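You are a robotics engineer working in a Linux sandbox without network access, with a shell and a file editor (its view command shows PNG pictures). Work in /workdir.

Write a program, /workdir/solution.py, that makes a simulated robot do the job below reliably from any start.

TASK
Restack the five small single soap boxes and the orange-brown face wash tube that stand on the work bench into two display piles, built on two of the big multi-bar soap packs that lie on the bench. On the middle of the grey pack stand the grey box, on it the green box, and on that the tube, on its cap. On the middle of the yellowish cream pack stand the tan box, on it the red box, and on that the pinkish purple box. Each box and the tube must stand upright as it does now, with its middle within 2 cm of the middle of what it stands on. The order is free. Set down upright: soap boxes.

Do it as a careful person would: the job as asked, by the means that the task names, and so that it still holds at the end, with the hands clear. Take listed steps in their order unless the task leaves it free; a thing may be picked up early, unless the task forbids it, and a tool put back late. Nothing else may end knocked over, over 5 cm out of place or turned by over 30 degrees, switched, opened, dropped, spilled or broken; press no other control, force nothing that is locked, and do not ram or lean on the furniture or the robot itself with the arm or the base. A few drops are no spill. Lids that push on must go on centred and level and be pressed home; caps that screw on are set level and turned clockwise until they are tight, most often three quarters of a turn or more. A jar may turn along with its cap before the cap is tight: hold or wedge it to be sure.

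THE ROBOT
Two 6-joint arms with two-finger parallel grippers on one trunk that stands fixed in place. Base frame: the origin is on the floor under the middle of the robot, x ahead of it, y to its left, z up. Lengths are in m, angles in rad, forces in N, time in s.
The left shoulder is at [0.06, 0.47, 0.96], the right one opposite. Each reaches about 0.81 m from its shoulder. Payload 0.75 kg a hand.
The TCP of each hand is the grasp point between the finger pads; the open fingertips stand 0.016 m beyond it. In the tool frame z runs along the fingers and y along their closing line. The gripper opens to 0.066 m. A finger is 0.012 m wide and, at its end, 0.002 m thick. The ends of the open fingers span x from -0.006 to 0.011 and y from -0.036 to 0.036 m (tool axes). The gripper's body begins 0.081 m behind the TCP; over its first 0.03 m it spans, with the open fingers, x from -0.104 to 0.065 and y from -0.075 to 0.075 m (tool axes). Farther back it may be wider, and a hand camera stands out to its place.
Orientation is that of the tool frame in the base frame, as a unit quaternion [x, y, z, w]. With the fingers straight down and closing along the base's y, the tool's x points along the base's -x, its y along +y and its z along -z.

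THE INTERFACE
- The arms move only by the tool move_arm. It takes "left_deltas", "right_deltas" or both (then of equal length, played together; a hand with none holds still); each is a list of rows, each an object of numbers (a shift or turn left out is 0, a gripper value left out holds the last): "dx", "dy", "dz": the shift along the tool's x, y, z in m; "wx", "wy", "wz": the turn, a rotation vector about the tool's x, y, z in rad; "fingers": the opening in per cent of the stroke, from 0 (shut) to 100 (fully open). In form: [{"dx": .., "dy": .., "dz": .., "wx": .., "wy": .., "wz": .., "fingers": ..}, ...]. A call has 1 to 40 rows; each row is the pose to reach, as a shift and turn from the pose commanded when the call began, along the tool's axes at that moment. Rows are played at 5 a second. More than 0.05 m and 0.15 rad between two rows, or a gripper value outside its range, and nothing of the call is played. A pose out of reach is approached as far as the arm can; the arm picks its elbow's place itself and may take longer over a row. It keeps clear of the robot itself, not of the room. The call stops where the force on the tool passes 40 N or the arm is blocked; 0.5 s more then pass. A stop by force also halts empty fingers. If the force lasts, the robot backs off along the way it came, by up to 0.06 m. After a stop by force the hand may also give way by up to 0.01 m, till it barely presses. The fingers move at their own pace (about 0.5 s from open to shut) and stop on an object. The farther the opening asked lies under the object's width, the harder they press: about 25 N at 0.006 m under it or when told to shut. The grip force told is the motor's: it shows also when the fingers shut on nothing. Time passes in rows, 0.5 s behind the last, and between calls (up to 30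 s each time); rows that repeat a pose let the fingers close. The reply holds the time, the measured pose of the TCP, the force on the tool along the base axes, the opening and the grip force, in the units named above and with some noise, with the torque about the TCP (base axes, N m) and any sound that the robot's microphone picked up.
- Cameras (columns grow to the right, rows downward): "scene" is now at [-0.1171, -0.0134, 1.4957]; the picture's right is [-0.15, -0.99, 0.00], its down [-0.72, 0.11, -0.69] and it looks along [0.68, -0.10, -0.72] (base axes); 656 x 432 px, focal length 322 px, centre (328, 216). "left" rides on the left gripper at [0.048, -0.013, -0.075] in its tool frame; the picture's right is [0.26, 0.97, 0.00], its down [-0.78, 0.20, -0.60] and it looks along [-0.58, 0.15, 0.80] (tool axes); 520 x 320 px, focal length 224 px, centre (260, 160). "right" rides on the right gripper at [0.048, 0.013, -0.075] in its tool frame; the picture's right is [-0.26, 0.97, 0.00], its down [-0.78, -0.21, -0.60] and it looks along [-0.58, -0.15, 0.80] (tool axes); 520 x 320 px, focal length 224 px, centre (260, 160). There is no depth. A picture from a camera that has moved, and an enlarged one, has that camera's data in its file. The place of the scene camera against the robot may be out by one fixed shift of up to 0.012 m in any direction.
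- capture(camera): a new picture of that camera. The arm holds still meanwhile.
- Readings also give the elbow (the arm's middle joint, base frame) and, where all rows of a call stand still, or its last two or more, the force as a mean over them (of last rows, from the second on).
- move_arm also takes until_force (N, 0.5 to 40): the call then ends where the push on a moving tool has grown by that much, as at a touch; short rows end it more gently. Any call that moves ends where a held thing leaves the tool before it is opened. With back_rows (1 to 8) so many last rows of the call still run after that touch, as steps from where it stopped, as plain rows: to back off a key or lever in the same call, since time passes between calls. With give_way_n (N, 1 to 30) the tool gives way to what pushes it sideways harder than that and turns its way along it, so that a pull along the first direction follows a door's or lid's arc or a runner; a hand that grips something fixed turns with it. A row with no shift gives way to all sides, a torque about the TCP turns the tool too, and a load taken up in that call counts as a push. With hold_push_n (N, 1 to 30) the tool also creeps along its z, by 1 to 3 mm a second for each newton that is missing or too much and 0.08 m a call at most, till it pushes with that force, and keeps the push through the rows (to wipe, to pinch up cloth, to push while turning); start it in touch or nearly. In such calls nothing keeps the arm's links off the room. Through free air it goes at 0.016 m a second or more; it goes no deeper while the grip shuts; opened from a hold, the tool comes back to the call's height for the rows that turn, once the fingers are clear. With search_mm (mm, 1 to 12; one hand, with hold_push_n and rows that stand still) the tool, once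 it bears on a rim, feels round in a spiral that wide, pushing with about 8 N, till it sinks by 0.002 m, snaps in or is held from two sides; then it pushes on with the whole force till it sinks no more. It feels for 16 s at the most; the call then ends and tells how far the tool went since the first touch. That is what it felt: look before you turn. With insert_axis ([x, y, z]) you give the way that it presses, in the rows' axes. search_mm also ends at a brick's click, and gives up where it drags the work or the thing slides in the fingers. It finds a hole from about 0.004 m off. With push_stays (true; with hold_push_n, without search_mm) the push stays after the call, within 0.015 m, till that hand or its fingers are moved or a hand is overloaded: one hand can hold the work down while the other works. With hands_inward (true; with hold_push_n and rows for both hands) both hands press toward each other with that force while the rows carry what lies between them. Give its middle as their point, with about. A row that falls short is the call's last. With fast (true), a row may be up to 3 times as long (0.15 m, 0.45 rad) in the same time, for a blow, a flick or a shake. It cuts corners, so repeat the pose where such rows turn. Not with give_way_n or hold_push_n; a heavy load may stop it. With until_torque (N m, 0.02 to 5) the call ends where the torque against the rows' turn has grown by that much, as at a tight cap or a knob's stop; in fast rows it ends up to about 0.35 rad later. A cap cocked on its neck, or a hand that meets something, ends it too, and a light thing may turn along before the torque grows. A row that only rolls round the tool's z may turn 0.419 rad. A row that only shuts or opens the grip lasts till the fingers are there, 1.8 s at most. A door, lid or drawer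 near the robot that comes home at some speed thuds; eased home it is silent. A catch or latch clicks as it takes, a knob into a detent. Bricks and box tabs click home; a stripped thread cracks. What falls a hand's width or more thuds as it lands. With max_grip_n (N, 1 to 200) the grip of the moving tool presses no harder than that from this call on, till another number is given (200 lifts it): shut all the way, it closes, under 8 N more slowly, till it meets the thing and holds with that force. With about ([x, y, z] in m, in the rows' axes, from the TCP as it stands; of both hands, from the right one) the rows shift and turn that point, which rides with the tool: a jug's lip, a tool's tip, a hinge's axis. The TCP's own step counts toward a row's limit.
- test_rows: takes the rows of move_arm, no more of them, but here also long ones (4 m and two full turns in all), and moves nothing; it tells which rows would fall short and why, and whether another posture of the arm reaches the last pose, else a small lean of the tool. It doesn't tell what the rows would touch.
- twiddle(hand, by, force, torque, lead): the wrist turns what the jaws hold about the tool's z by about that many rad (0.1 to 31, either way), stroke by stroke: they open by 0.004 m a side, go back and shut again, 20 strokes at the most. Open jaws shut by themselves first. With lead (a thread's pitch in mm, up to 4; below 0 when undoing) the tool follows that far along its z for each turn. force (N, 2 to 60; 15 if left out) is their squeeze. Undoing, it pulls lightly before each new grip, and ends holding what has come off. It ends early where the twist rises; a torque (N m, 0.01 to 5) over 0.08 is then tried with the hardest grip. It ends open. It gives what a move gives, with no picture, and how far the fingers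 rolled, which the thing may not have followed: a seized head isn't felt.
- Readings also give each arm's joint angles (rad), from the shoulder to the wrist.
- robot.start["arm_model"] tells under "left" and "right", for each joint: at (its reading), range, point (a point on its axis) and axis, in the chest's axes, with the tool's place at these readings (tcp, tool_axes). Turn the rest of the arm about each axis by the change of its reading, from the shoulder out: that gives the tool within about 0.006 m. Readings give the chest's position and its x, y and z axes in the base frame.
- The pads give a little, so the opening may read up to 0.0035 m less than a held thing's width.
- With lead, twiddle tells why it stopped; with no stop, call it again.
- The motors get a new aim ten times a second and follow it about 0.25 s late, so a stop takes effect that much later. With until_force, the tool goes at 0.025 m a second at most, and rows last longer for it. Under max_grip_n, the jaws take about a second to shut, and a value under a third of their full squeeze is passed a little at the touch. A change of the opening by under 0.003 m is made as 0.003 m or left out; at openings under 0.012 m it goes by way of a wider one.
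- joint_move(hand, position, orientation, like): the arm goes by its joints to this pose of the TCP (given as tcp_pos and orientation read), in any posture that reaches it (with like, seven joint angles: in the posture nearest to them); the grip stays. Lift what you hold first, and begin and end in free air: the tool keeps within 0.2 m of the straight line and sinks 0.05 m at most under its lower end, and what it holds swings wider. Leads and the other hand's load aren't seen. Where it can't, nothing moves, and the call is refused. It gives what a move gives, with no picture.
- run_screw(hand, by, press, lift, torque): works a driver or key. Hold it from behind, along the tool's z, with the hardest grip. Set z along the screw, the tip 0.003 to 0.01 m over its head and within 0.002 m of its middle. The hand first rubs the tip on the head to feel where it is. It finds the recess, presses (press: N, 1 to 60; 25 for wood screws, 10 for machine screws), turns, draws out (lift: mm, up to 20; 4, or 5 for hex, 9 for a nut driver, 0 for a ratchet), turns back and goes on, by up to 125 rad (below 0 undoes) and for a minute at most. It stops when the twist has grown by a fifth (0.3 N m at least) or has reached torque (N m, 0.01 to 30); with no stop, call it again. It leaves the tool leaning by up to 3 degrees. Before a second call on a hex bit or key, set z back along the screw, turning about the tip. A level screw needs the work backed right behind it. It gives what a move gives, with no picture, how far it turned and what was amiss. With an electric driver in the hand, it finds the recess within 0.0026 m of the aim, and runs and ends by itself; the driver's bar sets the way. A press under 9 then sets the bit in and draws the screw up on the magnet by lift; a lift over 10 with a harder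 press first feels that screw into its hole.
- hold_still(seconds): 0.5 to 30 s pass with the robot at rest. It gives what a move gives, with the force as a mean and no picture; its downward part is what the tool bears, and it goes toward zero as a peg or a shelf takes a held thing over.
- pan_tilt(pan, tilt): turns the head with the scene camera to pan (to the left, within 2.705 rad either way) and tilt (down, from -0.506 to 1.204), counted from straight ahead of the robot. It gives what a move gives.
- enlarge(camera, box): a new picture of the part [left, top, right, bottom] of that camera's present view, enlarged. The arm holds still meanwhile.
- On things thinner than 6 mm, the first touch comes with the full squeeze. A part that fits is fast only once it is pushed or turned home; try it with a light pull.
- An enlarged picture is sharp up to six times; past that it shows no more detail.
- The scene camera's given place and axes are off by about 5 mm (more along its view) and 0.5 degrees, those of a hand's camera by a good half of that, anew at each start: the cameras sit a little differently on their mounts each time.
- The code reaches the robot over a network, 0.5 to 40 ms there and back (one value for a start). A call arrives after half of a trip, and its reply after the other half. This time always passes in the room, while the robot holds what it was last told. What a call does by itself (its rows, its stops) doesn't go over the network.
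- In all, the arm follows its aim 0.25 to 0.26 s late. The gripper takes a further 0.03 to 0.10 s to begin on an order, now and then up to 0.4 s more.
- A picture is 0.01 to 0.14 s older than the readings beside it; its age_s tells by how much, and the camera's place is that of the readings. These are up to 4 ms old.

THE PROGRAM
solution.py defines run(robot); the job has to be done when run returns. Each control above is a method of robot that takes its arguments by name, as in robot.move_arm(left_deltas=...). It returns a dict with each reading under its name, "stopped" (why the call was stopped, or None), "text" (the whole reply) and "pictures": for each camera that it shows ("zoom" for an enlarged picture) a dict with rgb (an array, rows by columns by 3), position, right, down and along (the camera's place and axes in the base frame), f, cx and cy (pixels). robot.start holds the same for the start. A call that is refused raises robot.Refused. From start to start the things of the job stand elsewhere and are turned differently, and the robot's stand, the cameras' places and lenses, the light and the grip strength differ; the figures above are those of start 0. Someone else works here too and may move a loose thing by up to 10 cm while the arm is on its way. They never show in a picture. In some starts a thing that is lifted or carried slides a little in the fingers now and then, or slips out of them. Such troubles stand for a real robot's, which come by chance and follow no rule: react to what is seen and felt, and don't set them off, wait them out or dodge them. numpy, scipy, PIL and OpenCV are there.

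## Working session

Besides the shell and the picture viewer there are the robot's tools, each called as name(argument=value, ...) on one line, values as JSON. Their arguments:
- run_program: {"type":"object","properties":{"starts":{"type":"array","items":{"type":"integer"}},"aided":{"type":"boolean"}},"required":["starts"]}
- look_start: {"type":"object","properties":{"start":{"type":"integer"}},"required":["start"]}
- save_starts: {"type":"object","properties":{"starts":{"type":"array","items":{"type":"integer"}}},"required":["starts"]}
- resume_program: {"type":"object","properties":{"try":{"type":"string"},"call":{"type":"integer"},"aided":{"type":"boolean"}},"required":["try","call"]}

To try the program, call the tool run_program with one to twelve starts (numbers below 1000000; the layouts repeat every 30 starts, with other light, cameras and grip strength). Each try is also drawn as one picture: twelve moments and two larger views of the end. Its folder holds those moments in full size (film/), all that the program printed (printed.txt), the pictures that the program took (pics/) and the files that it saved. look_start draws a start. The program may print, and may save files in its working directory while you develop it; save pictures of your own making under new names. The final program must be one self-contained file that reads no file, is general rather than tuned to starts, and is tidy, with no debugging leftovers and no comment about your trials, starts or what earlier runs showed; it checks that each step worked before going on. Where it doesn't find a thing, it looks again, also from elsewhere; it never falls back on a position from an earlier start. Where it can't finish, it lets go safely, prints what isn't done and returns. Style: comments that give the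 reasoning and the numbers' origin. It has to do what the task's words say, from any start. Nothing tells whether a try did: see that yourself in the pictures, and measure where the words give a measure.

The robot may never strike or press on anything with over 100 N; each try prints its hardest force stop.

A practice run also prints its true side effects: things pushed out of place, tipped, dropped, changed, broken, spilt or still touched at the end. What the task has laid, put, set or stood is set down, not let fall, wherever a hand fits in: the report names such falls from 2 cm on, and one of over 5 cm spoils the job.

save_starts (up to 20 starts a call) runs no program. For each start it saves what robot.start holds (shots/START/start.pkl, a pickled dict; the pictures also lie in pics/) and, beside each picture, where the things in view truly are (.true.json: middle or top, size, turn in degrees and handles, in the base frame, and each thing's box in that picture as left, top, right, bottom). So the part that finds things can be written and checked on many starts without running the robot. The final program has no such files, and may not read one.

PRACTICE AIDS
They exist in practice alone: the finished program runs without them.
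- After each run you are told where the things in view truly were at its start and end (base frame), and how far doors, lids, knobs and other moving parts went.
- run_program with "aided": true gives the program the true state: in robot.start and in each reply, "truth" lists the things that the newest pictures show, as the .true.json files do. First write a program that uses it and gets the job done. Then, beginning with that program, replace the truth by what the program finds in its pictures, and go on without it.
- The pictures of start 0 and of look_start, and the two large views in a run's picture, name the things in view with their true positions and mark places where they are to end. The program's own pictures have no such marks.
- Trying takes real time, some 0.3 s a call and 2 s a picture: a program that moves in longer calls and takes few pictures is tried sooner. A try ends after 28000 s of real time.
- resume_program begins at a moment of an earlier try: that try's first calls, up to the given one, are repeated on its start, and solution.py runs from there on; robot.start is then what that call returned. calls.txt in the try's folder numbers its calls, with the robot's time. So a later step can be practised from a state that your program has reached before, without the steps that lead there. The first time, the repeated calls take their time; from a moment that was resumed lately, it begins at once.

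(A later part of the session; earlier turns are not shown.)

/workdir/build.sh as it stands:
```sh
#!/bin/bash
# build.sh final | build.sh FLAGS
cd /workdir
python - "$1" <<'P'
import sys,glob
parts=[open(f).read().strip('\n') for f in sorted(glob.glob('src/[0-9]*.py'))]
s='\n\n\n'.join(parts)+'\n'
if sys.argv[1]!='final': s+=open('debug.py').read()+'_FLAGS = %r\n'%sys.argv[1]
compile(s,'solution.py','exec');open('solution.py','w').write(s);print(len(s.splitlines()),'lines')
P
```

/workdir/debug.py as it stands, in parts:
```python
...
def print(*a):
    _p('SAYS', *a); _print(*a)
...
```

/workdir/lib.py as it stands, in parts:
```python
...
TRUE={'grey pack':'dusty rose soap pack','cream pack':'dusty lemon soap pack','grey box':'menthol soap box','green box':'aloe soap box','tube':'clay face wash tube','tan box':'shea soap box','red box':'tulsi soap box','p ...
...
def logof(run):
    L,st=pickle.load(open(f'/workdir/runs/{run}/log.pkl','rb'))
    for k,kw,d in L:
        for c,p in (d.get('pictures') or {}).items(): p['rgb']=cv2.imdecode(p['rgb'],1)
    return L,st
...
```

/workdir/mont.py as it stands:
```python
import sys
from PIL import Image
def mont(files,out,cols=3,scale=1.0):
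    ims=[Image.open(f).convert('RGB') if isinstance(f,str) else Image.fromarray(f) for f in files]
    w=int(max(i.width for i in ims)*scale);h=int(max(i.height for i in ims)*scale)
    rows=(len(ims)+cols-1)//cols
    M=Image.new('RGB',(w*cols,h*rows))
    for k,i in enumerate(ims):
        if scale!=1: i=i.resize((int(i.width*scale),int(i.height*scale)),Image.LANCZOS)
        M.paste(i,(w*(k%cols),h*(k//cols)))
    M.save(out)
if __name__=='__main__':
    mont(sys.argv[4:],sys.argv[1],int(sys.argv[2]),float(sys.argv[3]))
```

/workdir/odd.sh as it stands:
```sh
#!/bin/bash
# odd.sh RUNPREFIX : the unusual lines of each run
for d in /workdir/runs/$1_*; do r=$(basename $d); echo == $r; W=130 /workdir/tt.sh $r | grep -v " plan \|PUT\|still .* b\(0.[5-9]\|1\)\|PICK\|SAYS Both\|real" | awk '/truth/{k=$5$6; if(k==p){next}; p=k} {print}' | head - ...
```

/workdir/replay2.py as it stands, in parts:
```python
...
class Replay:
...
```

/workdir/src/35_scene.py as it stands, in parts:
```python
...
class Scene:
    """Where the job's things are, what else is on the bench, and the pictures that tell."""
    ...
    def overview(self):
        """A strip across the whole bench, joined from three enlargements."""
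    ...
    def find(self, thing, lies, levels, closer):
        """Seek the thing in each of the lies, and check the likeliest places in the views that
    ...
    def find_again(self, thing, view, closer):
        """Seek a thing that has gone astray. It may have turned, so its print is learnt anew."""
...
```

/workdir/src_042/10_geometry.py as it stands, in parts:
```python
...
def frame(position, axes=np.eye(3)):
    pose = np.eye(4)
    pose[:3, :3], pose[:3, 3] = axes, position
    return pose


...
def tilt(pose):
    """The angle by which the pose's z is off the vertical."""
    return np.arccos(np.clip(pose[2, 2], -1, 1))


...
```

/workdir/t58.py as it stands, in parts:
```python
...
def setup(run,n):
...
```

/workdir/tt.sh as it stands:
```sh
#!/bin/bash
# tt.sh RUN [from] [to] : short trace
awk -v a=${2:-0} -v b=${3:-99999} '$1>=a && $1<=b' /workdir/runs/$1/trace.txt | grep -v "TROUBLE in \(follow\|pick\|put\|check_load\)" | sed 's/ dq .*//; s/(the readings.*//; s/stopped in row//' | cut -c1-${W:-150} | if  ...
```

```bash
cd /workdir && sed -n 1,32p t58.py; python - <<'E'
from lib import *
L,st=logof('042_start28')
for n in list(range(1,12))+list(range(490,514)):
    k,kw,d=L[n-1]; print(n,k,kw if k in('enlarge','capture') else '')
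E
```

```text
# offline: seek the fallen tube again in the logged pictures
from replay2 import *
import re
class Composed:
    def __init__(s,L,a,b):
        s.P=[L[i][2]['pictures']['zoom'] for i in range(a,b) if L[i][0]=='enlarge']; s.P.sort(key=lambda p:p['f'])
    def enlarge(s,camera,box):
        c=s.plain;k=656/(box[2]-box[0]);o=dict(c,f=c['f']*k,cx=(c['cx']-box[0])*k,cy=(c['cy']-box[1])*k)
        out=np.zeros((432,656,3),np.uint8)
        for p in [c]+[p for p in s.P if k>3 or p['f']<c['f']*2.4]:
            a=o['f']/p['f'];M=np.array([[a,0,o['cx']-.5-a*(p['cx']-.5)],[0,a,o['cy']-.5-a*(p['cy']-.5)]])
            cv2.warpAffine(p['rgb'],M,(656,432),out,cv2.INTER_CUBIC,cv2.BORDER_TRANSPARENT)
        return {'pictures':{'zoom':dict(o,rgb=out)}}
def setup(run,n):
    R=Replay(run,10**6);J=Job(R);R.arms=J.scene.arms;S=J.scene;L=R.L
    J.begin()
    T0={t['name']:t for i in range(R.n) for t in L[i][2].get('truth',[]) or []}
    off=np.mean([t.position-T0[TRUE[k]]['centre'] for k,t in S.things.items() if t.pose is not None],0)*[1,1,0]
    a=n
    while L[a-1][0]=='enlarge': a-=1
    T={t['name']:t for i in range(n) for t in L[i][2].get('truth',[]) or []}
    for arm in S.arms: arm.take(L[a-1][2])
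    C=Composed(L,a,n);C.plain=[l[2]['pictures']['scene'] for l in L if l[0]=='capture' and l[1]['camera']=='scene'][0];S.robot=C
    for k,t in S.things.items():
        tr=T[TRUE[k]]
        if k!='tube':
            t.pose=shifted(frame(tr['centre'],turn([0,0,np.radians(tr['yaw'])])@(turn([np.pi/2,0,0]) if tr['tilt']>45 else np.eye(3))),off)
    th=S.things['tube'];th.pose=frame(np.array(T[TRUE['tube']]['centre'])+[0.03,0.03,0.07]);th.lose()
    return J,S,th,np.array(T[TRUE['tube']]['centre'])+off,T[TRUE['tube']]['tilt']
if __name__=='__main__':
  for run,n in zip(sys.argv[1::2],sys.argv[2::2]):
    J,S,th,c,tl=setup(run,int(n));ov=S.overview();known=S.placed(th);print(run,c,tl)
1 joint_move 
2 move_arm 
3 joint_move 
4 move_arm 
5 pan_tilt 
6 hold_still 
7 capture {'camera': 'scene'}
8 enlarge {'camera': 'scene', 'box': [0, 126, 287, 315]}
9 enlarge {'camera': 'scene', 'box': [182, 126, 469, 315]}
10 enlarge {'camera': 'scene', 'box': [364, 126, 651, 315]}
11 enlarge {'camera': 'scene', 'box': [352, 197, 462, 269]}
490 move_arm 
491 move_arm 
492 move_arm 
493 move_arm 
494 move_arm 
495 joint_move 
496 enlarge {'camera': 'scene', 'box': [248, 163, 358, 235]}
497 enlarge {'camera': 'scene', 'box': [245, 145, 355, 217]}
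498 enlarge {'camera': 'scene', 'box': [249, 179, 359, 251]}
499 enlarge {'camera': 'scene', 'box': [186, 145, 296, 217]}
500 enlarge {'camera': 'scene', 'box': [173, 104, 294, 184]}
501 enlarge {'camera': 'scene', 'box': [249, 194, 359, 266]}
502 enlarge {'camera': 'scene', 'box': [194, 175, 304, 247]}
503 enlarge {'camera': 'scene', 'box': [191, 161, 301, 233]}
504 enlarge {'camera': 'scene', 'box': [0, 128, 287, 317]}
505 enlarge {'camera': 'scene', 'box': [182, 128, 469, 317]}
506 enlarge {'camera': 'scene', 'box': [364, 128, 651, 317]}
507 enlarge {'camera': 'scene', 'box': [155, 93, 311, 196]}
508 enlarge {'camera': 'scene', 'box': [178, 139, 310, 226]}
509 enlarge {'camera': 'scene', 'box': [168, 117, 311, 211]}
510 enlarge {'camera': 'scene', 'box': [181, 116, 291, 188]}
511 enlarge {'camera': 'scene', 'box': [182, 121, 292, 193]}
512 move_arm 
513 enlarge {'camera': 'scene', 'box': [181, 115, 291, 187]}
```

```bash
cd /workdir && export OMP_NUM_THREADS=1 OPENBLAS_NUM_THREADS=1 && cat > t62.py <<'E'
# offline: the tube on the pile is sought again
from t58 import *
J,S,th,c,tl=setup('042_start28',511)
tr=[t for i in range(511) for t in Replay('042_start28',10**6).L[i][2].get('truth',[]) or [] if t['name']==TRUE['tube']][-1] if 0 else None
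th.last=frame(c)
r0=recognise
def rec(v,t,p,k):
    r=r0(v,t,p,k);print('  %.2f'%r[0],((r[1][:3,3]-c)*1e3).round(),round(np.degrees(tilt(r[1]))));return r
import replay2,lib
Scene.find.__globals__['recognise']=rec
S.find_again(th,S.overview(),S.close_up);print(((th.position-c)*1e3).round())
E
time python t62.py 2>&1 | tail -20
```

```text
  1.08 [ 274.  106. -187.] 0
  0.97 [ 238.   92. -187.] 0
  1.36 [-0.  1. -0.] 0
  1.03 [24. 12. -0.] 0
  0.79 [  84.   30. -129.] 0
  0.90 [ 81.  32. -64.] 0
  0.96 [ 45.  16. -64.] 0
[-0.  1. -0.]
real	0m19.136s
user	0m18.700s
sys	0m0.967s
```

```bash
cd /workdir && ./build.sh xw
```

```text
2403 lines
```

run_program(starts=[65,66,67,68], aided=true)

```text
start 65: the program ran to its end; ended at 558 s after 640 calls; force stops 0; side effects: none; picture: runs/044_start65/film.png
truly, at the start (base frame, m): menthol soap box middle [0.384, 0.073, 0.882], turned 90.0 degrees; dusty rose soap pack middle [0.497, -0.039, 0.879], turned 122.0 degrees; shea soap box middle [0.308, -0.195, 0.882], turned 90.0 degrees; dusty lemon soap pack middle [0.5, -0.17, 0.878], turned 90.0 degrees; aloe soap box middle [0.354, 0.197, 0.882], turned 90.0 degrees; tulsi soap box middle [0.515, -0.344, 0.882], turned 90.0 degrees; honey soap box middle [0.385, -0.48, 0.882], turned 90.0 degrees; clay face wash tube middle [0.444, 0.366, 0.935], turned -105.0 degrees
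truly, at the end (base frame, m): menthol soap box middle [0.498, -0.038, 0.941], turned 69.0 degrees; dusty rose soap pack middle [0.497, -0.039, 0.879], turned 122.0 degrees; shea soap box middle [0.501, -0.168, 0.938], turned -105.0 degrees; dusty lemon soap pack middle [0.5, -0.17, 0.878], turned 90.0 degrees; aloe soap box middle [0.5, -0.038, 1.005], turned -65.0 degrees; tulsi soap box middle [0.504, -0.168, 1.002], turned 75.0 degrees; honey soap box middle [0.509, -0.168, 1.066], turned -114.0 degrees; clay face wash tube middle [0.501, -0.037, 1.122], turned 117.0 degrees
truly, parts that move: stamp's sprung foot slides from 0 (shut) to 12 (open) mm: -0 at the start, -0 to -0 on the way, -0 at the end; label printer lid turns from 0 (shut) to 105 (open) degrees: -0 at the start, -0 to -0 on the way, -0 at the end; kitchen scale tare button slides from 0 (shut) to 2 (open) mm: -0 at the start, -0 to -0 on the way, -0 at the end; scan key slides from 0 (shut) to 2 (open) mm: -0 at the start, -0 to -0 on the way, -0 at the end; top pedestal drawer slides from 0 (shut) to 455 (open) mm: 0 at the start, 0 to 0 on the way, 0 at the end; print key slides from 0 (shut) to 2 (open) mm: -0 at the start, -0 to -0 on the way, -0 at the end; spray bottle trigger turns from 0 (shut) to 20 (open) degrees: -0 at the start, -0 to -0 on the way, -0 at the end
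Trouble: the grey pack is no longer where it was.
Trouble: the cream pack is no longer where it was.
Trouble: the right arm fell short (stopped in row 6 (right hand): the held thing left the tool; the commanded pose is now the measured one).
Trouble: the cream pack is no longer where it was.
Trouble: the green box is no longer where it was.
Both piles stand.

start 66: the program ran to its end; ended at 450 s after 520 calls; force stops 0; side effects: none; picture: runs/044_start66/film.png
truly, at the start (base frame, m): menthol soap box middle [0.346, 0.163, 0.882], turned 90.0 degrees; dusty rose soap pack middle [0.54, 0.15, 0.879], turned 142.0 degrees; shea soap box middle [0.354, -0.096, 0.882], turned 90.0 degrees; dusty lemon soap pack middle [0.465, -0.083, 0.878], turned -35.0 degrees; aloe soap box middle [0.43, 0.189, 0.882], turned 90.0 degrees; tulsi soap box middle [0.365, -0.331, 0.882], turned 90.0 degrees; honey soap box middle [0.457, -0.426, 0.882], turned 90.0 degrees; clay face wash tube middle [0.513, 0.37, 0.935], turned -134.0 degrees; shelf care card middle [0.62, -0.32, 0.85], turned -90.0 degrees; sticky herbal soap pack middle [0.68, -0.13, 0.878], turned 90.0 degrees
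truly, at the end (base frame, m): menthol soap box middle [0.541, 0.148, 0.941], turned 135.0 degrees; dusty rose soap pack middle [0.54, 0.15, 0.879], turned 142.0 degrees; shea soap box middle [0.468, -0.082, 0.938], turned 100.0 degrees; dusty lemon soap pack middle [0.465, -0.083, 0.878], turned -35.0 degrees; aloe soap box middle [0.543, 0.148, 1.005], turned 121.0 degrees; tulsi soap box middle [0.471, -0.082, 1.002], turned -94.0 degrees; honey soap box middle [0.476, -0.083, 1.066], turned -102.0 degrees; clay face wash tube middle [0.544, 0.147, 1.122], turned 104.0 degrees
truly, parts that move: stamp's sprung foot slides from 0 (shut) to 12 (open) mm: -0 at the start, -0 to -0 on the way, -0 at the end; scan key slides from 0 (shut) to 2 (open) mm: -0 at the start, -0 to -0 on the way, -0 at the end; print key slides from 0 (shut) to 2 (open) mm: -0 at the start, -0 to -0 on the way, -0 at the end; spray bottle trigger turns from 0 (shut) to 20 (open) degrees: -0 at the start, -0 to -0 on the way, -0 at the end; kitchen scale tare button slides from 0 (shut) to 2 (open) mm: -0 at the start, -0 to -0 on the way, -0 at the end; top pedestal drawer slides from 0 (shut) to 455 (open) mm: 0 at the start, 0 to 0 on the way, 0 at the end
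Trouble: the grey box is no longer where it was.
Trouble: the cream pack is no longer where it was.
Trouble: the green box is no longer where it was.
Both piles stand.

start 67: the program ran to its end; ended at 466 s after 524 calls; force stops 0; side effects: none; picture: runs/044_start67/film.png
truly, at the start (base frame, m): menthol soap box middle [0.367, 0.015, 0.882], turned 90.0 degrees; dusty rose soap pack middle [0.476, 0.051, 0.879], turned 115.0 degrees; shea soap box middle [0.321, -0.178, 0.882], turned 90.0 degrees; dusty lemon soap pack middle [0.488, -0.132, 0.878], turned 22.0 degrees; aloe soap box middle [0.392, 0.293, 0.882], turned 90.0 degrees; tulsi soap box middle [0.318, -0.373, 0.882], turned 90.0 degrees; honey soap box middle [0.436, -0.391, 0.882], turned 90.0 degrees; clay face wash tube middle [0.476, 0.358, 0.935], turned 67.0 degrees; shelf care card middle [0.62, -0.32, 0.85], turned -90.0 degrees; sticky herbal soap pack middle [0.68, -0.13, 0.878], turned 90.0 degrees
truly, at the end (base frame, m): menthol soap box middle [0.477, 0.052, 0.941], turned 54.0 degrees; dusty rose soap pack middle [0.476, 0.051, 0.879], turned 115.0 degrees; shea soap box middle [0.491, -0.13, 0.938], turned 59.0 degrees; dusty lemon soap pack middle [0.488, -0.132, 0.878], turned 22.0 degrees; aloe soap box middle [0.479, 0.051, 1.005], turned -43.0 degrees; tulsi soap box middle [0.494, -0.13, 1.002], turned 59.0 degrees; honey soap box middle [0.497, -0.131, 1.066], turned 60.0 degrees; clay face wash tube middle [0.477, 0.05, 1.122], turned -88.0 degrees
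truly, parts that move: stamp's sprung foot slides from 0 (shut) to 12 (open) mm: -0 at the start, -0 to -0 on the way, -0 at the end; scan key slides from 0 (shut) to 2 (open) mm: -0 at the start, -0 to -0 on the way, -0 at the end; kitchen scale tare button slides from 0 (shut) to 2 (open) mm: -0 at the start, -0 to -0 on the way, -0 at the end; print key slides from 0 (shut) to 2 (open) mm: -0 at the start, -0 to -0 on the way, -0 at the end; top pedestal drawer slides from 0 (shut) to 455 (open) mm: 0 at the start, 0 to 0 on the way, 0 at the end; spray bottle trigger turns from 0 (shut) to 20 (open) degrees: -0 at the start, -0 to -0 on the way, -0 at the end
Trouble: the cream pack is no longer where it was.
Trouble: the tan box is no longer where it was.
Trouble: the green box is no longer where it was.
Both piles stand.

start 68: the program ran to its end; ended at 522 s after 594 calls; force stops 0; side effects: none; picture: runs/044_start68/film.png
truly, at the start (base frame, m): menthol soap box middle [0.454, 0.031, 0.882], turned 90.0 degrees; dusty rose soap pack middle [0.612, 0.068, 0.879], turned -159.0 degrees; shea soap box middle [0.424, -0.197, 0.882], turned 90.0 degrees; dusty lemon soap pack middle [0.606, -0.119, 0.878], turned 11.0 degrees; aloe soap box middle [0.436, 0.229, 0.882], turned 90.0 degrees; tulsi soap box middle [0.576, -0.269, 0.882], turned 90.0 degrees; honey soap box middle [0.49, -0.465, 0.882], turned 90.0 degrees; clay face wash tube middle [0.527, 0.347, 0.935], turned -26.0 degrees
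truly, at the end (base frame, m): menthol soap box middle [0.614, 0.067, 0.941], turned 133.0 degrees; dusty rose soap pack middle [0.612, 0.068, 0.879], turned -159.0 degrees; shea soap box middle [0.609, -0.117, 0.938], turned 63.0 degrees; dusty lemon soap pack middle [0.606, -0.119, 0.878], turned 11.0 degrees; aloe soap box middle [0.617, 0.067, 1.005], turned -54.0 degrees; tulsi soap box middle [0.613, -0.118, 1.002], turned 49.0 degrees; honey soap box middle [0.617, -0.118, 1.066], turned -139.0 degrees; clay face wash tube middle [0.619, 0.067, 1.122], turned -151.0 degrees
truly, parts that move: stamp's sprung foot slides from 0 (shut) to 12 (open) mm: -0 at the start, -0 to -0 on the way, -0 at the end; kitchen scale tare button slides from 0 (shut) to 2 (open) mm: -0 at the start, -0 to -0 on the way, -0 at the end; scan key slides from 0 (shut) to 2 (open) mm: -0 at the start, -0 to -0 on the way, -0 at the end; top pedestal drawer slides from 0 (shut) to 455 (open) mm: 0 at the start, 0 to 0 on the way, 0 at the end; spray bottle trigger turns from 0 (shut) to 20 (open) degrees: -0 at the start, -0 to -0 on the way, -0 at the end
Trouble: the grey box is no longer where it was.
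Trouble: the grey pack is no longer where it was.
Trouble: the grey pack is no longer where it was.
Both piles stand.
```

```bash
cd /workdir; N=40 ./odd.sh 044 | grep -v " a[0-5] r0.47"; grep -l BUG runs/044*/trace.txt; ./build.sh final; python unused.py; awk 'length>110{print FILENAME": "FNR}' solution.py; cp solution.py final_045.py; cp -r src src_045; md5sum solution.py
```

```text
== 044_start65
 86  66.3 MEDDLE grey box [-28.1 -63.4 0.0|-0.0 0.0 -10.8]
 86  66.3 MEDDLE grey pack [-30.4 2.6 0.0|-0.0 -0.0 -10.1]
 94  72.5   still grey pack b0.15 a192 r0.15 err [-30.8   2.2   0. ] tilt 0/0.0
 94  72.5 SAYS Trouble: the grey pack is no longer where it was.
103  80.3   still grey pack b0.15 a192 r0.15 err [-30.8   2.2   0. ] tilt 0/0.0
104  80.3   still grey box b0.11 a90 r0.11 err [-28.1 -63.2  -0.3] tilt 0/0.0
108  80.3   find grey pack 1.75 known err [-0.4 -0.4  0. ] tilt 0/0.0 [0.497, -0.039, 0.879] 0
114  80.3   find grey box 1.73 known err [ 0.   0.3 -0.3] tilt 0/0.0 [0.384, 0.073, 0.882] 0
178 141.7 MEDDLE cream pack [-45.6 0.9 0.0|0.0 -0.0 -1.0]
184 150.0   still cream pack b0.05 a148 r0.05 err [-46.1   1.1  -0.5] tilt 0/0.0
184 150.0 SAYS Trouble: the cream pack is no longer where it was.
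192 156.4   still cream pack b0.05 a148 r0.05 err [-46.1   1.1  -0.5] tilt 0/0.0
198 156.4   find cream pack 1.73 known err [-0.6  0.2 -0.5] tilt 0/0.0 [0.5, -0.17, 0.878] 0
221 182.7 !! stopped  6 (right hand): the held thing left the tool; the commanded pose is now the measured one
222 183.4 SAYS Trouble: the right arm fell short ( 6 (right hand): the held thing left the tool; the commanded pose is now the mea
243 190.6   find tan box 1.73 known err [ 0.7  0.5 -0.3] tilt 0/0.0 [0.336, -0.173, 0.882] 0
243 190.6 MEDDLE cream pack [-51.1 -25.6 0.0|-0.0 -0.0 -6.5]
249 207.7   still cream pack b-0.05 a67 r-0.05 err [-51.7 -25.4  -0.5] tilt 0/0.0
249 207.7 SAYS Trouble: the cream pack is no longer where it was.
257 214.7   still cream pack b0.28 a120 r0.28 err [-51.7 -25.4  -0.5] tilt 0/0.0
263 214.7   find cream pack 1.73 known err [-0.6  0.2 -0.5] tilt 0/0.0 [0.5, -0.17, 0.878] 0
322 266.5 MEDDLE green box [-47.3 -8.7 0.0|-0.0 -0.0 -3.2]
325 274.8   still green box b0.14 a90 r0.14 err [-47.2  -8.4  -0.3] tilt 0/0.0
325 274.8 SAYS Trouble: the green box is no longer where it was.
331 281.7   still green box b0.13 a90 r0.13 err [-47.2  -8.4  -0.3] tilt 0/0.0
339 281.7   find green box 1.84 known err [ 0.1  0.3 -0.3] tilt 0/0.0 [0.354, 0.197, 0.882] 0
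597 517.5     CAMS  NONE b0.36 a0 e[ 0. -2. -1.] 1.6s
599 521.4     CAMS  NONE b0.49 a2 e[ 2.  4. 13.] 1.6s
601 529.2     CAMS  24 b0.91 a38 e[ 4. -1. -2.] 1.3s
291 249.0   load [3.6 0.7 3.6|0.0 -1.9 0.0] b1.05 a18 w36.3 err [ 0.6 -0.8 -0.7] tilt 1/0.7
426 369.9   load [1.2 0.3 6.1|-0.0 -0.6 0.1] b1.18 a42 w36.3 err [1.2 0.8 0.2] tilt 0/0.5
601 529.2   load [21.5 0.2 9.3|-0.2 1.0 -0.0] b0.91 a38 w31.2 err [ 4.4 -0.6 -1.9] tilt 2/1.9
== 044_start66
 87  71.9 MEDDLE grey box [-18.1 26.6 0.0|0.0 0.0 6.7]
 94  79.0   still grey box b0.12 a87 r0.12 err [-17.4  26.9  -0.3] tilt 0/0.0
 94  79.0 SAYS Trouble: the grey box is no longer where it was.
104  86.7   still grey box b0.13 a90 r0.13 err [-17.4  26.9  -0.3] tilt 0/0.0
111  86.7   find grey box 1.84 known err [ 0.7  0.4 -0.3] tilt 0/0.0 [0.346, 0.163, 0.882] 0
171 151.3 MEDDLE cream pack [-3.3 26.3 0.0|-0.0 -0.0 12.4]
176 159.3   still cream pack b0.03 a167 r0.03 err [-3.6 26.4 -0.5] tilt 0/0.0
176 159.3 SAYS Trouble: the cream pack is no longer where it was.
184 165.8   still cream pack b0.03 a167 r0.03 err [-3.6 26.4 -0.5] tilt 0/0.0
190 165.8   find cream pack 1.69 known err [-0.3  0.1 -0.5] tilt 0/0.0 [0.465, -0.083, 0.878] 0
249 213.2 MEDDLE green box [1.0 79.7 0.0|0.0 -0.0 4.4]
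249 213.2 MEDDLE red box [-1.0 48.1 0.0|-0.0 0.0 -0.6]
252 221.2   still green box b0.04 a90 r0.04 err [ 1.7 79.7 -0.3] tilt 0/0.0
252 221.2 SAYS Trouble: the green box is no longer where it was.
255 227.5   still red box b0.27 a114 r0.27 err [-2.  48.3 -0.3] tilt 0/0.0
258 227.5   still green box b0.02 a90 r0.02 err [ 1.7 79.7 -0.3] tilt 0/0.0
269 227.5   find red box 1.94 known err [-0.9  0.3 -0.3] tilt 0/0.0 [0.365, -0.331, 0.882] 0
272 227.5   find green box 1.74 known err [ 0.7 -0.  -0.3] tilt 0/0.0 [0.43, 0.189, 0.882] 0
335 281.4 MEDDLE tube [-44.3 -20.4 0.0|0.0 -0.0 -13.4]
387 332.6   still tube b0.11 a109 r0.11 err [-43.  -20.7   0. ] tilt 0/0.0
395 332.6   find tube 1.66 known err [ 1.4 -0.3  0. ] tilt 0/0.0 [0.513, 0.37, 0.935] 0
448 395.4   still purple box b0.22 a33 r0.22 err [-5.1  0.4 -0.5] tilt 0/0.0
467 395.4   find purple box 1.57 known err [ 1.5  0.  -1.1] tilt 0/0.0 [0.476, -0.083, 1.066] 0
486 418.5     CAMS  NONE b0.90 a3 e[-2. -2.  4.] 0.2s
488 420.4     CAMS  NONE b0.95 a4 e[-3. -2.  3.] 0.2s
490 426.2   load [1.7 -1.5 5.6|-0.0 0.8 0.0] b1.08 a26 w35.2 err [ 3.7 -0.5 -1.4] tilt 2/1.9
== 044_start67
 88  74.8 MEDDLE grey pack [40.7 30.1 0.0|0.0 0.0 -2.8]
 88  74.8 MEDDLE cream pack [-34.9 -51.2 0.0|0.0 0.0 -12.6]
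 95  80.8   still cream pack b0.04 a178 r0.04 err [-34.5 -50.4  -0.5] tilt 0/0.0
 95  80.8 SAYS Trouble: the cream pack is no longer where it was.
103  88.1   still cream pack b0.04 a178 r0.04 err [-34.5 -50.4  -0.5] tilt 0/0.0
104  88.1   still grey pack b0.24 a108 r0.24 err [39.  30.8  0. ] tilt 0/0.0
109  88.1   find cream pack 1.72 known err [ 0.4  0.8 -0.5] tilt 0/0.0 [0.488, -0.132, 0.878] 0
111  88.1   find grey pack 1.62 known err [-1.7  0.7  0. ] tilt 0/0.0 [0.476, 0.051, 0.879] 0
173 148.6 MEDDLE green box [-28.2 -21.2 0.0|0.0 0.0 1.8]
173 148.6 MEDDLE tan box [12.0 -71.5 0.0|-0.0 -0.0 -1.5]
177 157.5   still tan box b0.07 a90 r0.09 err [ 13.7 -72.4  -0.3] tilt 0/0.0
177 157.5 SAYS Trouble: the tan box is no longer where it was.
182 164.3   still tan box b0.07 a90 r0.08 err [ 13.7 -72.4  -0.3] tilt 0/0.0
183 164.3   still green box b0.04 a114 r0.04 err [-31.4 -21.6  -0.3] tilt 0/0.0
191 164.3   find green box 1.78 known err [-3.2 -0.4 -0.3] tilt 0/0.0 [0.392, 0.293, 0.882] 0
199 164.3   find tan box 1.84 known err [ 1.7 -0.9 -0.3] tilt 0/0.0 [0.321, -0.178, 0.882] 0
257 229.1 MEDDLE green box [-18.7 -13.1 0.0|-0.0 0.0 5.5]
257 229.1 MEDDLE red box [1.3 -77.1 0.0|-0.0 -0.0 -15.9]
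260 237.6   still green box b-0.02 a90 r-0.02 err [-21.9 -13.5  -0.3] tilt 0/0.0
260 237.6 SAYS Trouble: the green box is no longer where it was.
263 244.2   still red box b0.07 a114 r0.07 err [  4.8 -78.   -0.3] tilt 0/0.0
266 244.2   still green box b-0.01 a90 r-0.01 err [-21.9 -13.5  -0.3] tilt 0/0.0
274 244.2   find green box 1.78 known err [-3.2 -0.4 -0.3] tilt 0/0.0 [0.392, 0.293, 0.882] 0
277 244.2   find red box 1.94 known err [ 3.6 -0.9 -0.3] tilt 0/0.0 [0.318, -0.373, 0.882] 0
487 429.9     CAMS  NONE b1.07 a3 e[-4. -1.  1.] 0.2s
489 431.9     CAMS  NONE b1.14 a5 e[-5. -1.  1.] 0.2s
== 044_start68
 88  72.0 MEDDLE grey box [17.6 -96.1 0.0|0.0 0.0 1.2]
 97  78.1   still grey box b-0.06 a90 r-0.06 err [ 17.6 -96.   -0.3] tilt 0/0.0
 97  78.1 SAYS Trouble: the grey box is no longer where it was.
107  85.7   still grey box b-0.06 a90 r-0.06 err [ 17.6 -96.   -0.3] tilt 0/0.0
119  85.7   find grey box 1.73 known err [-0.1  0.  -0.3] tilt 0/0.0 [0.454, 0.031, 0.882] 0
180 148.2 MEDDLE grey box [-72.5 24.4 0.0|0.0 0.0 4.1]
180 148.2 MEDDLE grey pack [-13.3 28.1 0.0|-0.0 -0.0 7.6]
187 155.9 SAYS Trouble: the grey pack is no longer where it was.
197 163.0   still grey box b0.17 a90 r0.34 err [-72.6  24.4  -0.3] tilt 0/0.0
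202 163.0   find grey pack 1.82 known err [-0.7  0.4  0. ] tilt 0/0.0 [0.612, 0.068, 0.879] 0
206 163.0   find grey box 1.73 known err [-0.1  0.  -0.3] tilt 0/0.0 [0.454, 0.031, 0.882] 0
272 224.7 MEDDLE grey box [-23.7 34.7 0.0|-0.0 0.0 -4.0]
272 224.7 MEDDLE grey pack [-17.7 -21.8 0.0|-0.0 -0.0 -6.4]
272 224.7 MEDDLE purple box [30.6 6.5 0.0|-0.0 0.0 -6.5]
279 236.6   still grey pack b-0.00 a162 r0.01 err [-18.4 -21.4   0. ] tilt 0/0.0
279 236.6 SAYS Trouble: the grey pack is no longer where it was.
283 243.8   still purple box b0.07 a114 r0.07 err [31.9  5.7 -0.3] tilt 0/0.0
288 243.8   still grey pack b0.00 a162 r0.00 err [-18.4 -21.4   0. ] tilt 0/0.0
289 243.8   still grey box b0.20 a90 r0.20 err [-23.8  34.7  -0.3] tilt 0/0.0
294 243.8   find grey pack 1.82 known err [-0.7  0.4  0. ] tilt 0/0.0 [0.612, 0.068, 0.879] 0
295 243.8   find purple box 1.80 known err [ 1.4 -0.8 -0.3] tilt 0/0.0 [0.49, -0.465, 0.882] 0
302 243.8   find grey box 1.73 known err [-0.1  0.  -0.3] tilt 0/0.0 [0.454, 0.031, 0.882] 0
449 388.5     CAMS BAD 1 b1.18 a44 e[-0. -1.  0.] b0.99 a26 e[ 4.  4. -5.] 2.6s
452 394.2     CAMS BAD 0 b1.03 a44 e[ 1. -1.  1.] b1.06 a31 e[-9. -6.  8.] 0.3s
2177 lines
406fc6103c41402b87c9647821d3ae9e  solution.py
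```

run_program(starts=[180,181,182,183,184,185])

```text
start 180: the program ran to its end; ended at 411 s after 448 calls; force stops 0; side effects: none; picture: runs/045_start180/film.png
truly, at the start (base frame, m): menthol soap box middle [0.377, -0.016, 0.882], turned 90.0 degrees; dusty rose soap pack middle [0.574, 0.137, 0.879], turned 41.0 degrees; shea soap box middle [0.471, -0.322, 0.882], turned 90.0 degrees; dusty lemon soap pack middle [0.536, -0.131, 0.878], turned 138.0 degrees; aloe soap box middle [0.446, 0.018, 0.882], turned 90.0 degrees; tulsi soap box middle [0.564, -0.326, 0.882], turned 90.0 degrees; honey soap box middle [0.436, -0.502, 0.882], turned 90.0 degrees; clay face wash tube middle [0.486, 0.326, 0.935], turned -5.0 degrees; shelf care card middle [0.67, -0.37, 0.85], turned -90.0 degrees; self-inking stamp middle [0.67, -0.52, 0.894], turned -90.0 degrees
truly, at the end (base frame, m): menthol soap box middle [0.576, 0.135, 0.941], turned 132.0 degrees; dusty rose soap pack middle [0.574, 0.137, 0.879], turned 41.0 degrees; shea soap box middle [0.539, -0.13, 0.938], turned 55.0 degrees; dusty lemon soap pack middle [0.536, -0.131, 0.878], turned 138.0 degrees; aloe soap box middle [0.575, 0.133, 1.005], turned 124.0 degrees; tulsi soap box middle [0.54, -0.13, 1.002], turned 56.0 degrees; honey soap box middle [0.541, -0.129, 1.066], turned -117.0 degrees; clay face wash tube middle [0.578, 0.132, 1.122], turned 27.0 degrees
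truly, parts that move: stamp's sprung foot slides from 0 (shut) to 12 (open) mm: -0 at the start, -0 to -0 on the way, -0 at the end; kitchen scale tare button slides from 0 (shut) to 2 (open) mm: -0 at the start, -0 to -0 on the way, -0 at the end; spray bottle trigger turns from 0 (shut) to 20 (open) degrees: -0 at the start, -0 to -0 on the way, -0 at the end; scan key slides from 0 (shut) to 2 (open) mm: -0 at the start, -0 to -0 on the way, -0 at the end; print key slides from 0 (shut) to 2 (open) mm: -0 at the start, -0 to -0 on the way, -0 at the end; top pedestal drawer slides from 0 (shut) to 455 (open) mm: 0 at the start, 0 to 0 on the way, 0 at the end
Both piles stand.

start 181: the program ran to its end; ended at 398 s after 460 calls; force stops 0; side effects: none; picture: runs/045_start181/film.png
truly, at the start (base frame, m): menthol soap box middle [0.385, 0.236, 0.882], turned 90.0 degrees; dusty rose soap pack middle [0.476, 0.096, 0.879], turned 117.0 degrees; shea soap box middle [0.388, -0.039, 0.882], turned 90.0 degrees; dusty lemon soap pack middle [0.5, -0.134, 0.878], turned 3.0 degrees; aloe soap box middle [0.528, 0.317, 0.882], turned 90.0 degrees; tulsi soap box middle [0.4, -0.205, 0.882], turned 90.0 degrees; honey soap box middle [0.4, -0.32, 0.882], turned 90.0 degrees; clay face wash tube middle [0.528, 0.401, 0.935], turned -170.0 degrees; dusty aqua soap pack middle [0.67, 0.1, 0.878], turned 90.0 degrees
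truly, at the end (base frame, m): menthol soap box middle [0.479, 0.091, 0.941], turned 96.0 degrees; dusty rose soap pack middle [0.476, 0.096, 0.879], turned 117.0 degrees; shea soap box middle [0.502, -0.133, 0.938], turned 62.0 degrees; dusty lemon soap pack middle [0.5, -0.134, 0.878], turned 3.0 degrees; aloe soap box middle [0.481, 0.093, 1.005], turned -84.0 degrees; tulsi soap box middle [0.504, -0.134, 1.002], turned 48.0 degrees; honey soap box middle [0.507, -0.134, 1.066], turned 55.0 degrees; clay face wash tube middle [0.482, 0.092, 1.122], turned 104.0 degrees
truly, parts that move: stamp's sprung foot slides from 0 (shut) to 12 (open) mm: -0 at the start, -0 to -0 on the way, -0 at the end; kitchen scale tare button slides from 0 (shut) to 2 (open) mm: -0 at the start, -0 to -0 on the way, -0 at the end; spray bottle trigger turns from 0 (shut) to 20 (open) degrees: -0 at the start, -0 to -0 on the way, -0 at the end; scan key slides from 0 (shut) to 2 (open) mm: -0 at the start, -0 to -0 on the way, -0 at the end; print key slides from 0 (shut) to 2 (open) mm: -0 at the start, -0 to -0 on the way, -0 at the end; top pedestal drawer slides from 0 (shut) to 455 (open) mm: 0 at the start, 0 to 0 on the way, 0 at the end
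Both piles stand.

start 182: the program ran to its end; ended at 569 s after 579 calls; force stops 0; side effects: none; picture: runs/045_start182/film.png
truly, at the start (base frame, m): menthol soap box middle [0.384, 0.163, 0.882], turned 90.0 degrees; dusty rose soap pack middle [0.464, 0.139, 0.879], turned -178.0 degrees; shea soap box middle [0.366, -0.171, 0.882], turned 90.0 degrees; dusty lemon soap pack middle [0.566, -0.114, 0.878], turned 148.0 degrees; aloe soap box middle [0.472, 0.335, 0.882], turned 90.0 degrees; tulsi soap box middle [0.521, -0.26, 0.882], turned 90.0 degrees; honey soap box middle [0.559, -0.367, 0.882], turned 90.0 degrees; clay face wash tube middle [0.579, 0.169, 0.935], turned -14.0 degrees
truly, at the end (base frame, m): menthol soap box middle [0.465, 0.138, 0.941], turned -58.0 degrees; dusty rose soap pack middle [0.465, 0.139, 0.879], turned -178.0 degrees; shea soap box middle [0.567, -0.113, 0.938], turned 58.0 degrees; dusty lemon soap pack middle [0.566, -0.114, 0.878], turned 148.0 degrees; aloe soap box middle [0.466, 0.139, 1.005], turned -58.0 degrees; tulsi soap box middle [0.57, -0.113, 1.002], turned -114.0 degrees; honey soap box middle [0.572, -0.114, 1.066], turned -122.0 degrees; clay face wash tube middle [0.466, 0.138, 1.122], turned -5.0 degrees
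truly, parts that move: stamp's sprung foot slides from 0 (shut) to 12 (open) mm: -0 at the start, -0 to -0 on the way, -0 at the end; scan key slides from 0 (shut) to 2 (open) mm: -0 at the start, -0 to -0 on the way, -0 at the end; kitchen scale tare button slides from 0 (shut) to 2 (open) mm: -0 at the start, -0 to -0 on the way, -0 at the end; print key slides from 0 (shut) to 2 (open) mm: -0 at the start, -0 to -0 on the way, -0 at the end; top pedestal drawer slides from 0 (shut) to 455 (open) mm: 0 at the start, 0 to 0 on the way, 0 at the end; label printer lid turns from 0 (shut) to 105 (open) degrees: -0 at the start, -0 to -0 on the way, -0 at the end; spray bottle trigger turns from 0 (shut) to 20 (open) degrees: -0 at the start, -0 to -0 on the way, -0 at the end
Both piles stand.

start 183: the program ran to its end; ended at 497 s after 571 calls; force stops 0; side effects: none; picture: runs/045_start183/film.png
truly, at the start (base frame, m): menthol soap box middle [0.476, 0.185, 0.882], turned 90.0 degrees; dusty rose soap pack middle [0.614, 0.162, 0.879], turned 100.0 degrees; shea soap box middle [0.457, -0.073, 0.882], turned 90.0 degrees; dusty lemon soap pack middle [0.606, -0.03, 0.878], turned 113.0 degrees; aloe soap box middle [0.527, 0.428, 0.882], turned 90.0 degrees; tulsi soap box middle [0.421, -0.224, 0.882], turned 90.0 degrees; honey soap box middle [0.605, -0.274, 0.882], turned 90.0 degrees; clay face wash tube middle [0.614, 0.511, 0.935], turned -14.0 degrees
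truly, at the end (base frame, m): menthol soap box middle [0.616, 0.162, 0.941], turned 124.0 degrees; dusty rose soap pack middle [0.614, 0.162, 0.879], turned 100.0 degrees; shea soap box middle [0.606, -0.029, 0.938], turned -119.0 degrees; dusty lemon soap pack middle [0.606, -0.03, 0.878], turned 113.0 degrees; aloe soap box middle [0.617, 0.161, 1.005], turned -56.0 degrees; tulsi soap box middle [0.608, -0.029, 1.002], turned 54.0 degrees; honey soap box middle [0.611, -0.029, 1.066], turned -134.0 degrees; clay face wash tube middle [0.618, 0.16, 1.122], turned -55.0 degrees
truly, parts that move: stamp's sprung foot slides from 0 (shut) to 12 (open) mm: -0 at the start, -0 to -0 on the way, -0 at the end; scan key slides from 0 (shut) to 2 (open) mm: -0 at the start, -0 to -0 on the way, -0 at the end; spray bottle trigger turns from 0 (shut) to 20 (open) degrees: -0 at the start, -0 to -0 on the way, -0 at the end; top pedestal drawer slides from 0 (shut) to 455 (open) mm: 0 at the start, 0 to 0 on the way, 0 at the end; label printer lid turns from 0 (shut) to 105 (open) degrees: -0 at the start, -0 to -0 on the way, -0 at the end; print key slides from 0 (shut) to 2 (open) mm: -0 at the start, -0 to -0 on the way, -0 at the end; kitchen scale tare button slides from 0 (shut) to 2 (open) mm: -0 at the start, -0 to -0 on the way, -0 at the end
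Both piles stand.

start 184: the program ran to its end; ended at 377 s after 459 calls; force stops 0; side effects: none; picture: runs/045_start184/film.png
truly, at the start (base frame, m): menthol soap box middle [0.386, 0.065, 0.882], turned 90.0 degrees; dusty rose soap pack middle [0.505, 0.027, 0.879], turned -88.0 degrees; shea soap box middle [0.424, -0.087, 0.882], turned 90.0 degrees; dusty lemon soap pack middle [0.541, -0.184, 0.878], turned -107.0 degrees; aloe soap box middle [0.437, 0.328, 0.882], turned 90.0 degrees; tulsi soap box middle [0.428, -0.288, 0.882], turned 90.0 degrees; honey soap box middle [0.498, -0.336, 0.882], turned 90.0 degrees; clay face wash tube middle [0.564, 0.428, 0.935], turned -179.0 degrees
truly, at the end (base frame, m): menthol soap box middle [0.504, 0.026, 0.941], turned 92.0 degrees; dusty rose soap pack middle [0.505, 0.027, 0.879], turned -88.0 degrees; shea soap box middle [0.544, -0.181, 0.938], turned 65.0 degrees; dusty lemon soap pack middle [0.541, -0.184, 0.878], turned -107.0 degrees; aloe soap box middle [0.506, 0.026, 1.005], turned -73.0 degrees; tulsi soap box middle [0.546, -0.182, 1.002], turned -115.0 degrees; honey soap box middle [0.548, -0.182, 1.066], turned 58.0 degrees; clay face wash tube middle [0.506, 0.026, 1.122], turned 25.0 degrees
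truly, parts that move: stamp's sprung foot slides from 0 (shut) to 12 (open) mm: -0 at the start, -0 to -0 on the way, -0 at the end; kitchen scale tare button slides from 0 (shut) to 2 (open) mm: -0 at the start, -0 to -0 on the way, -0 at the end; scan key slides from 0 (shut) to 2 (open) mm: -0 at the start, -0 to -0 on the way, -0 at the end; spray bottle trigger turns from 0 (shut) to 20 (open) degrees: -0 at the start, -0 to -0 on the way, -0 at the end; print key slides from 0 (shut) to 2 (open) mm: -0 at the start, -0 to -0 on the way, -0 at the end; top pedestal drawer slides from 0 (shut) to 455 (open) mm: 0 at the start, 0 to 0 on the way, 0 at the end
Both piles stand.

start 185: the program ran to its end; ended at 450 s after 510 calls; force stops 0; side effects: none; picture: runs/045_start185/film.png
truly, at the start (base frame, m): menthol soap box middle [0.384, 0.073, 0.882], turned 90.0 degrees; dusty rose soap pack middle [0.497, -0.039, 0.879], turned 122.0 degrees; shea soap box middle [0.308, -0.195, 0.882], turned 90.0 degrees; dusty lemon soap pack middle [0.5, -0.17, 0.878], turned 90.0 degrees; aloe soap box middle [0.354, 0.197, 0.882], turned 90.0 degrees; tulsi soap box middle [0.515, -0.344, 0.882], turned 90.0 degrees; honey soap box middle [0.385, -0.48, 0.882], turned 90.0 degrees; clay face wash tube middle [0.444, 0.366, 0.935], turned -105.0 degrees; shelf care card middle [0.62, -0.32, 0.85], turned -90.0 degrees
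truly, at the end (base frame, m): menthol soap box middle [0.499, -0.039, 0.941], turned 69.0 degrees; dusty rose soap pack middle [0.497, -0.039, 0.879], turned 122.0 degrees; shea soap box middle [0.502, -0.17, 0.938], turned 60.0 degrees; dusty lemon soap pack middle [0.5, -0.17, 0.878], turned 90.0 degrees; aloe soap box middle [0.501, -0.04, 1.005], turned -66.0 degrees; tulsi soap box middle [0.505, -0.169, 1.002], turned 60.0 degrees; honey soap box middle [0.508, -0.17, 1.066], turned -113.0 degrees; clay face wash tube middle [0.504, -0.039, 1.122], turned 115.0 degrees
truly, parts that move: stamp's sprung foot slides from 0 (shut) to 12 (open) mm: -0 at the start, -0 to -0 on the way, -0 at the end; label printer lid turns from 0 (shut) to 105 (open) degrees: -0 at the start, -0 to -0 on the way, -0 at the end; scan key slides from 0 (shut) to 2 (open) mm: -0 at the start, -0 to -0 on the way, -0 at the end; kitchen scale tare button slides from 0 (shut) to 2 (open) mm: -0 at the start, -0 to -0 on the way, -0 at the end; print key slides from 0 (shut) to 2 (open) mm: -0 at the start, -0 to -0 on the way, -0 at the end; top pedestal drawer slides from 0 (shut) to 455 (open) mm: 0 at the start, 0 to 0 on the way, 0 at the end; spray bottle trigger turns from 0 (shut) to 20 (open) degrees: -0 at the start, -0 to -0 on the way, -0 at the end
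Both piles stand.
```

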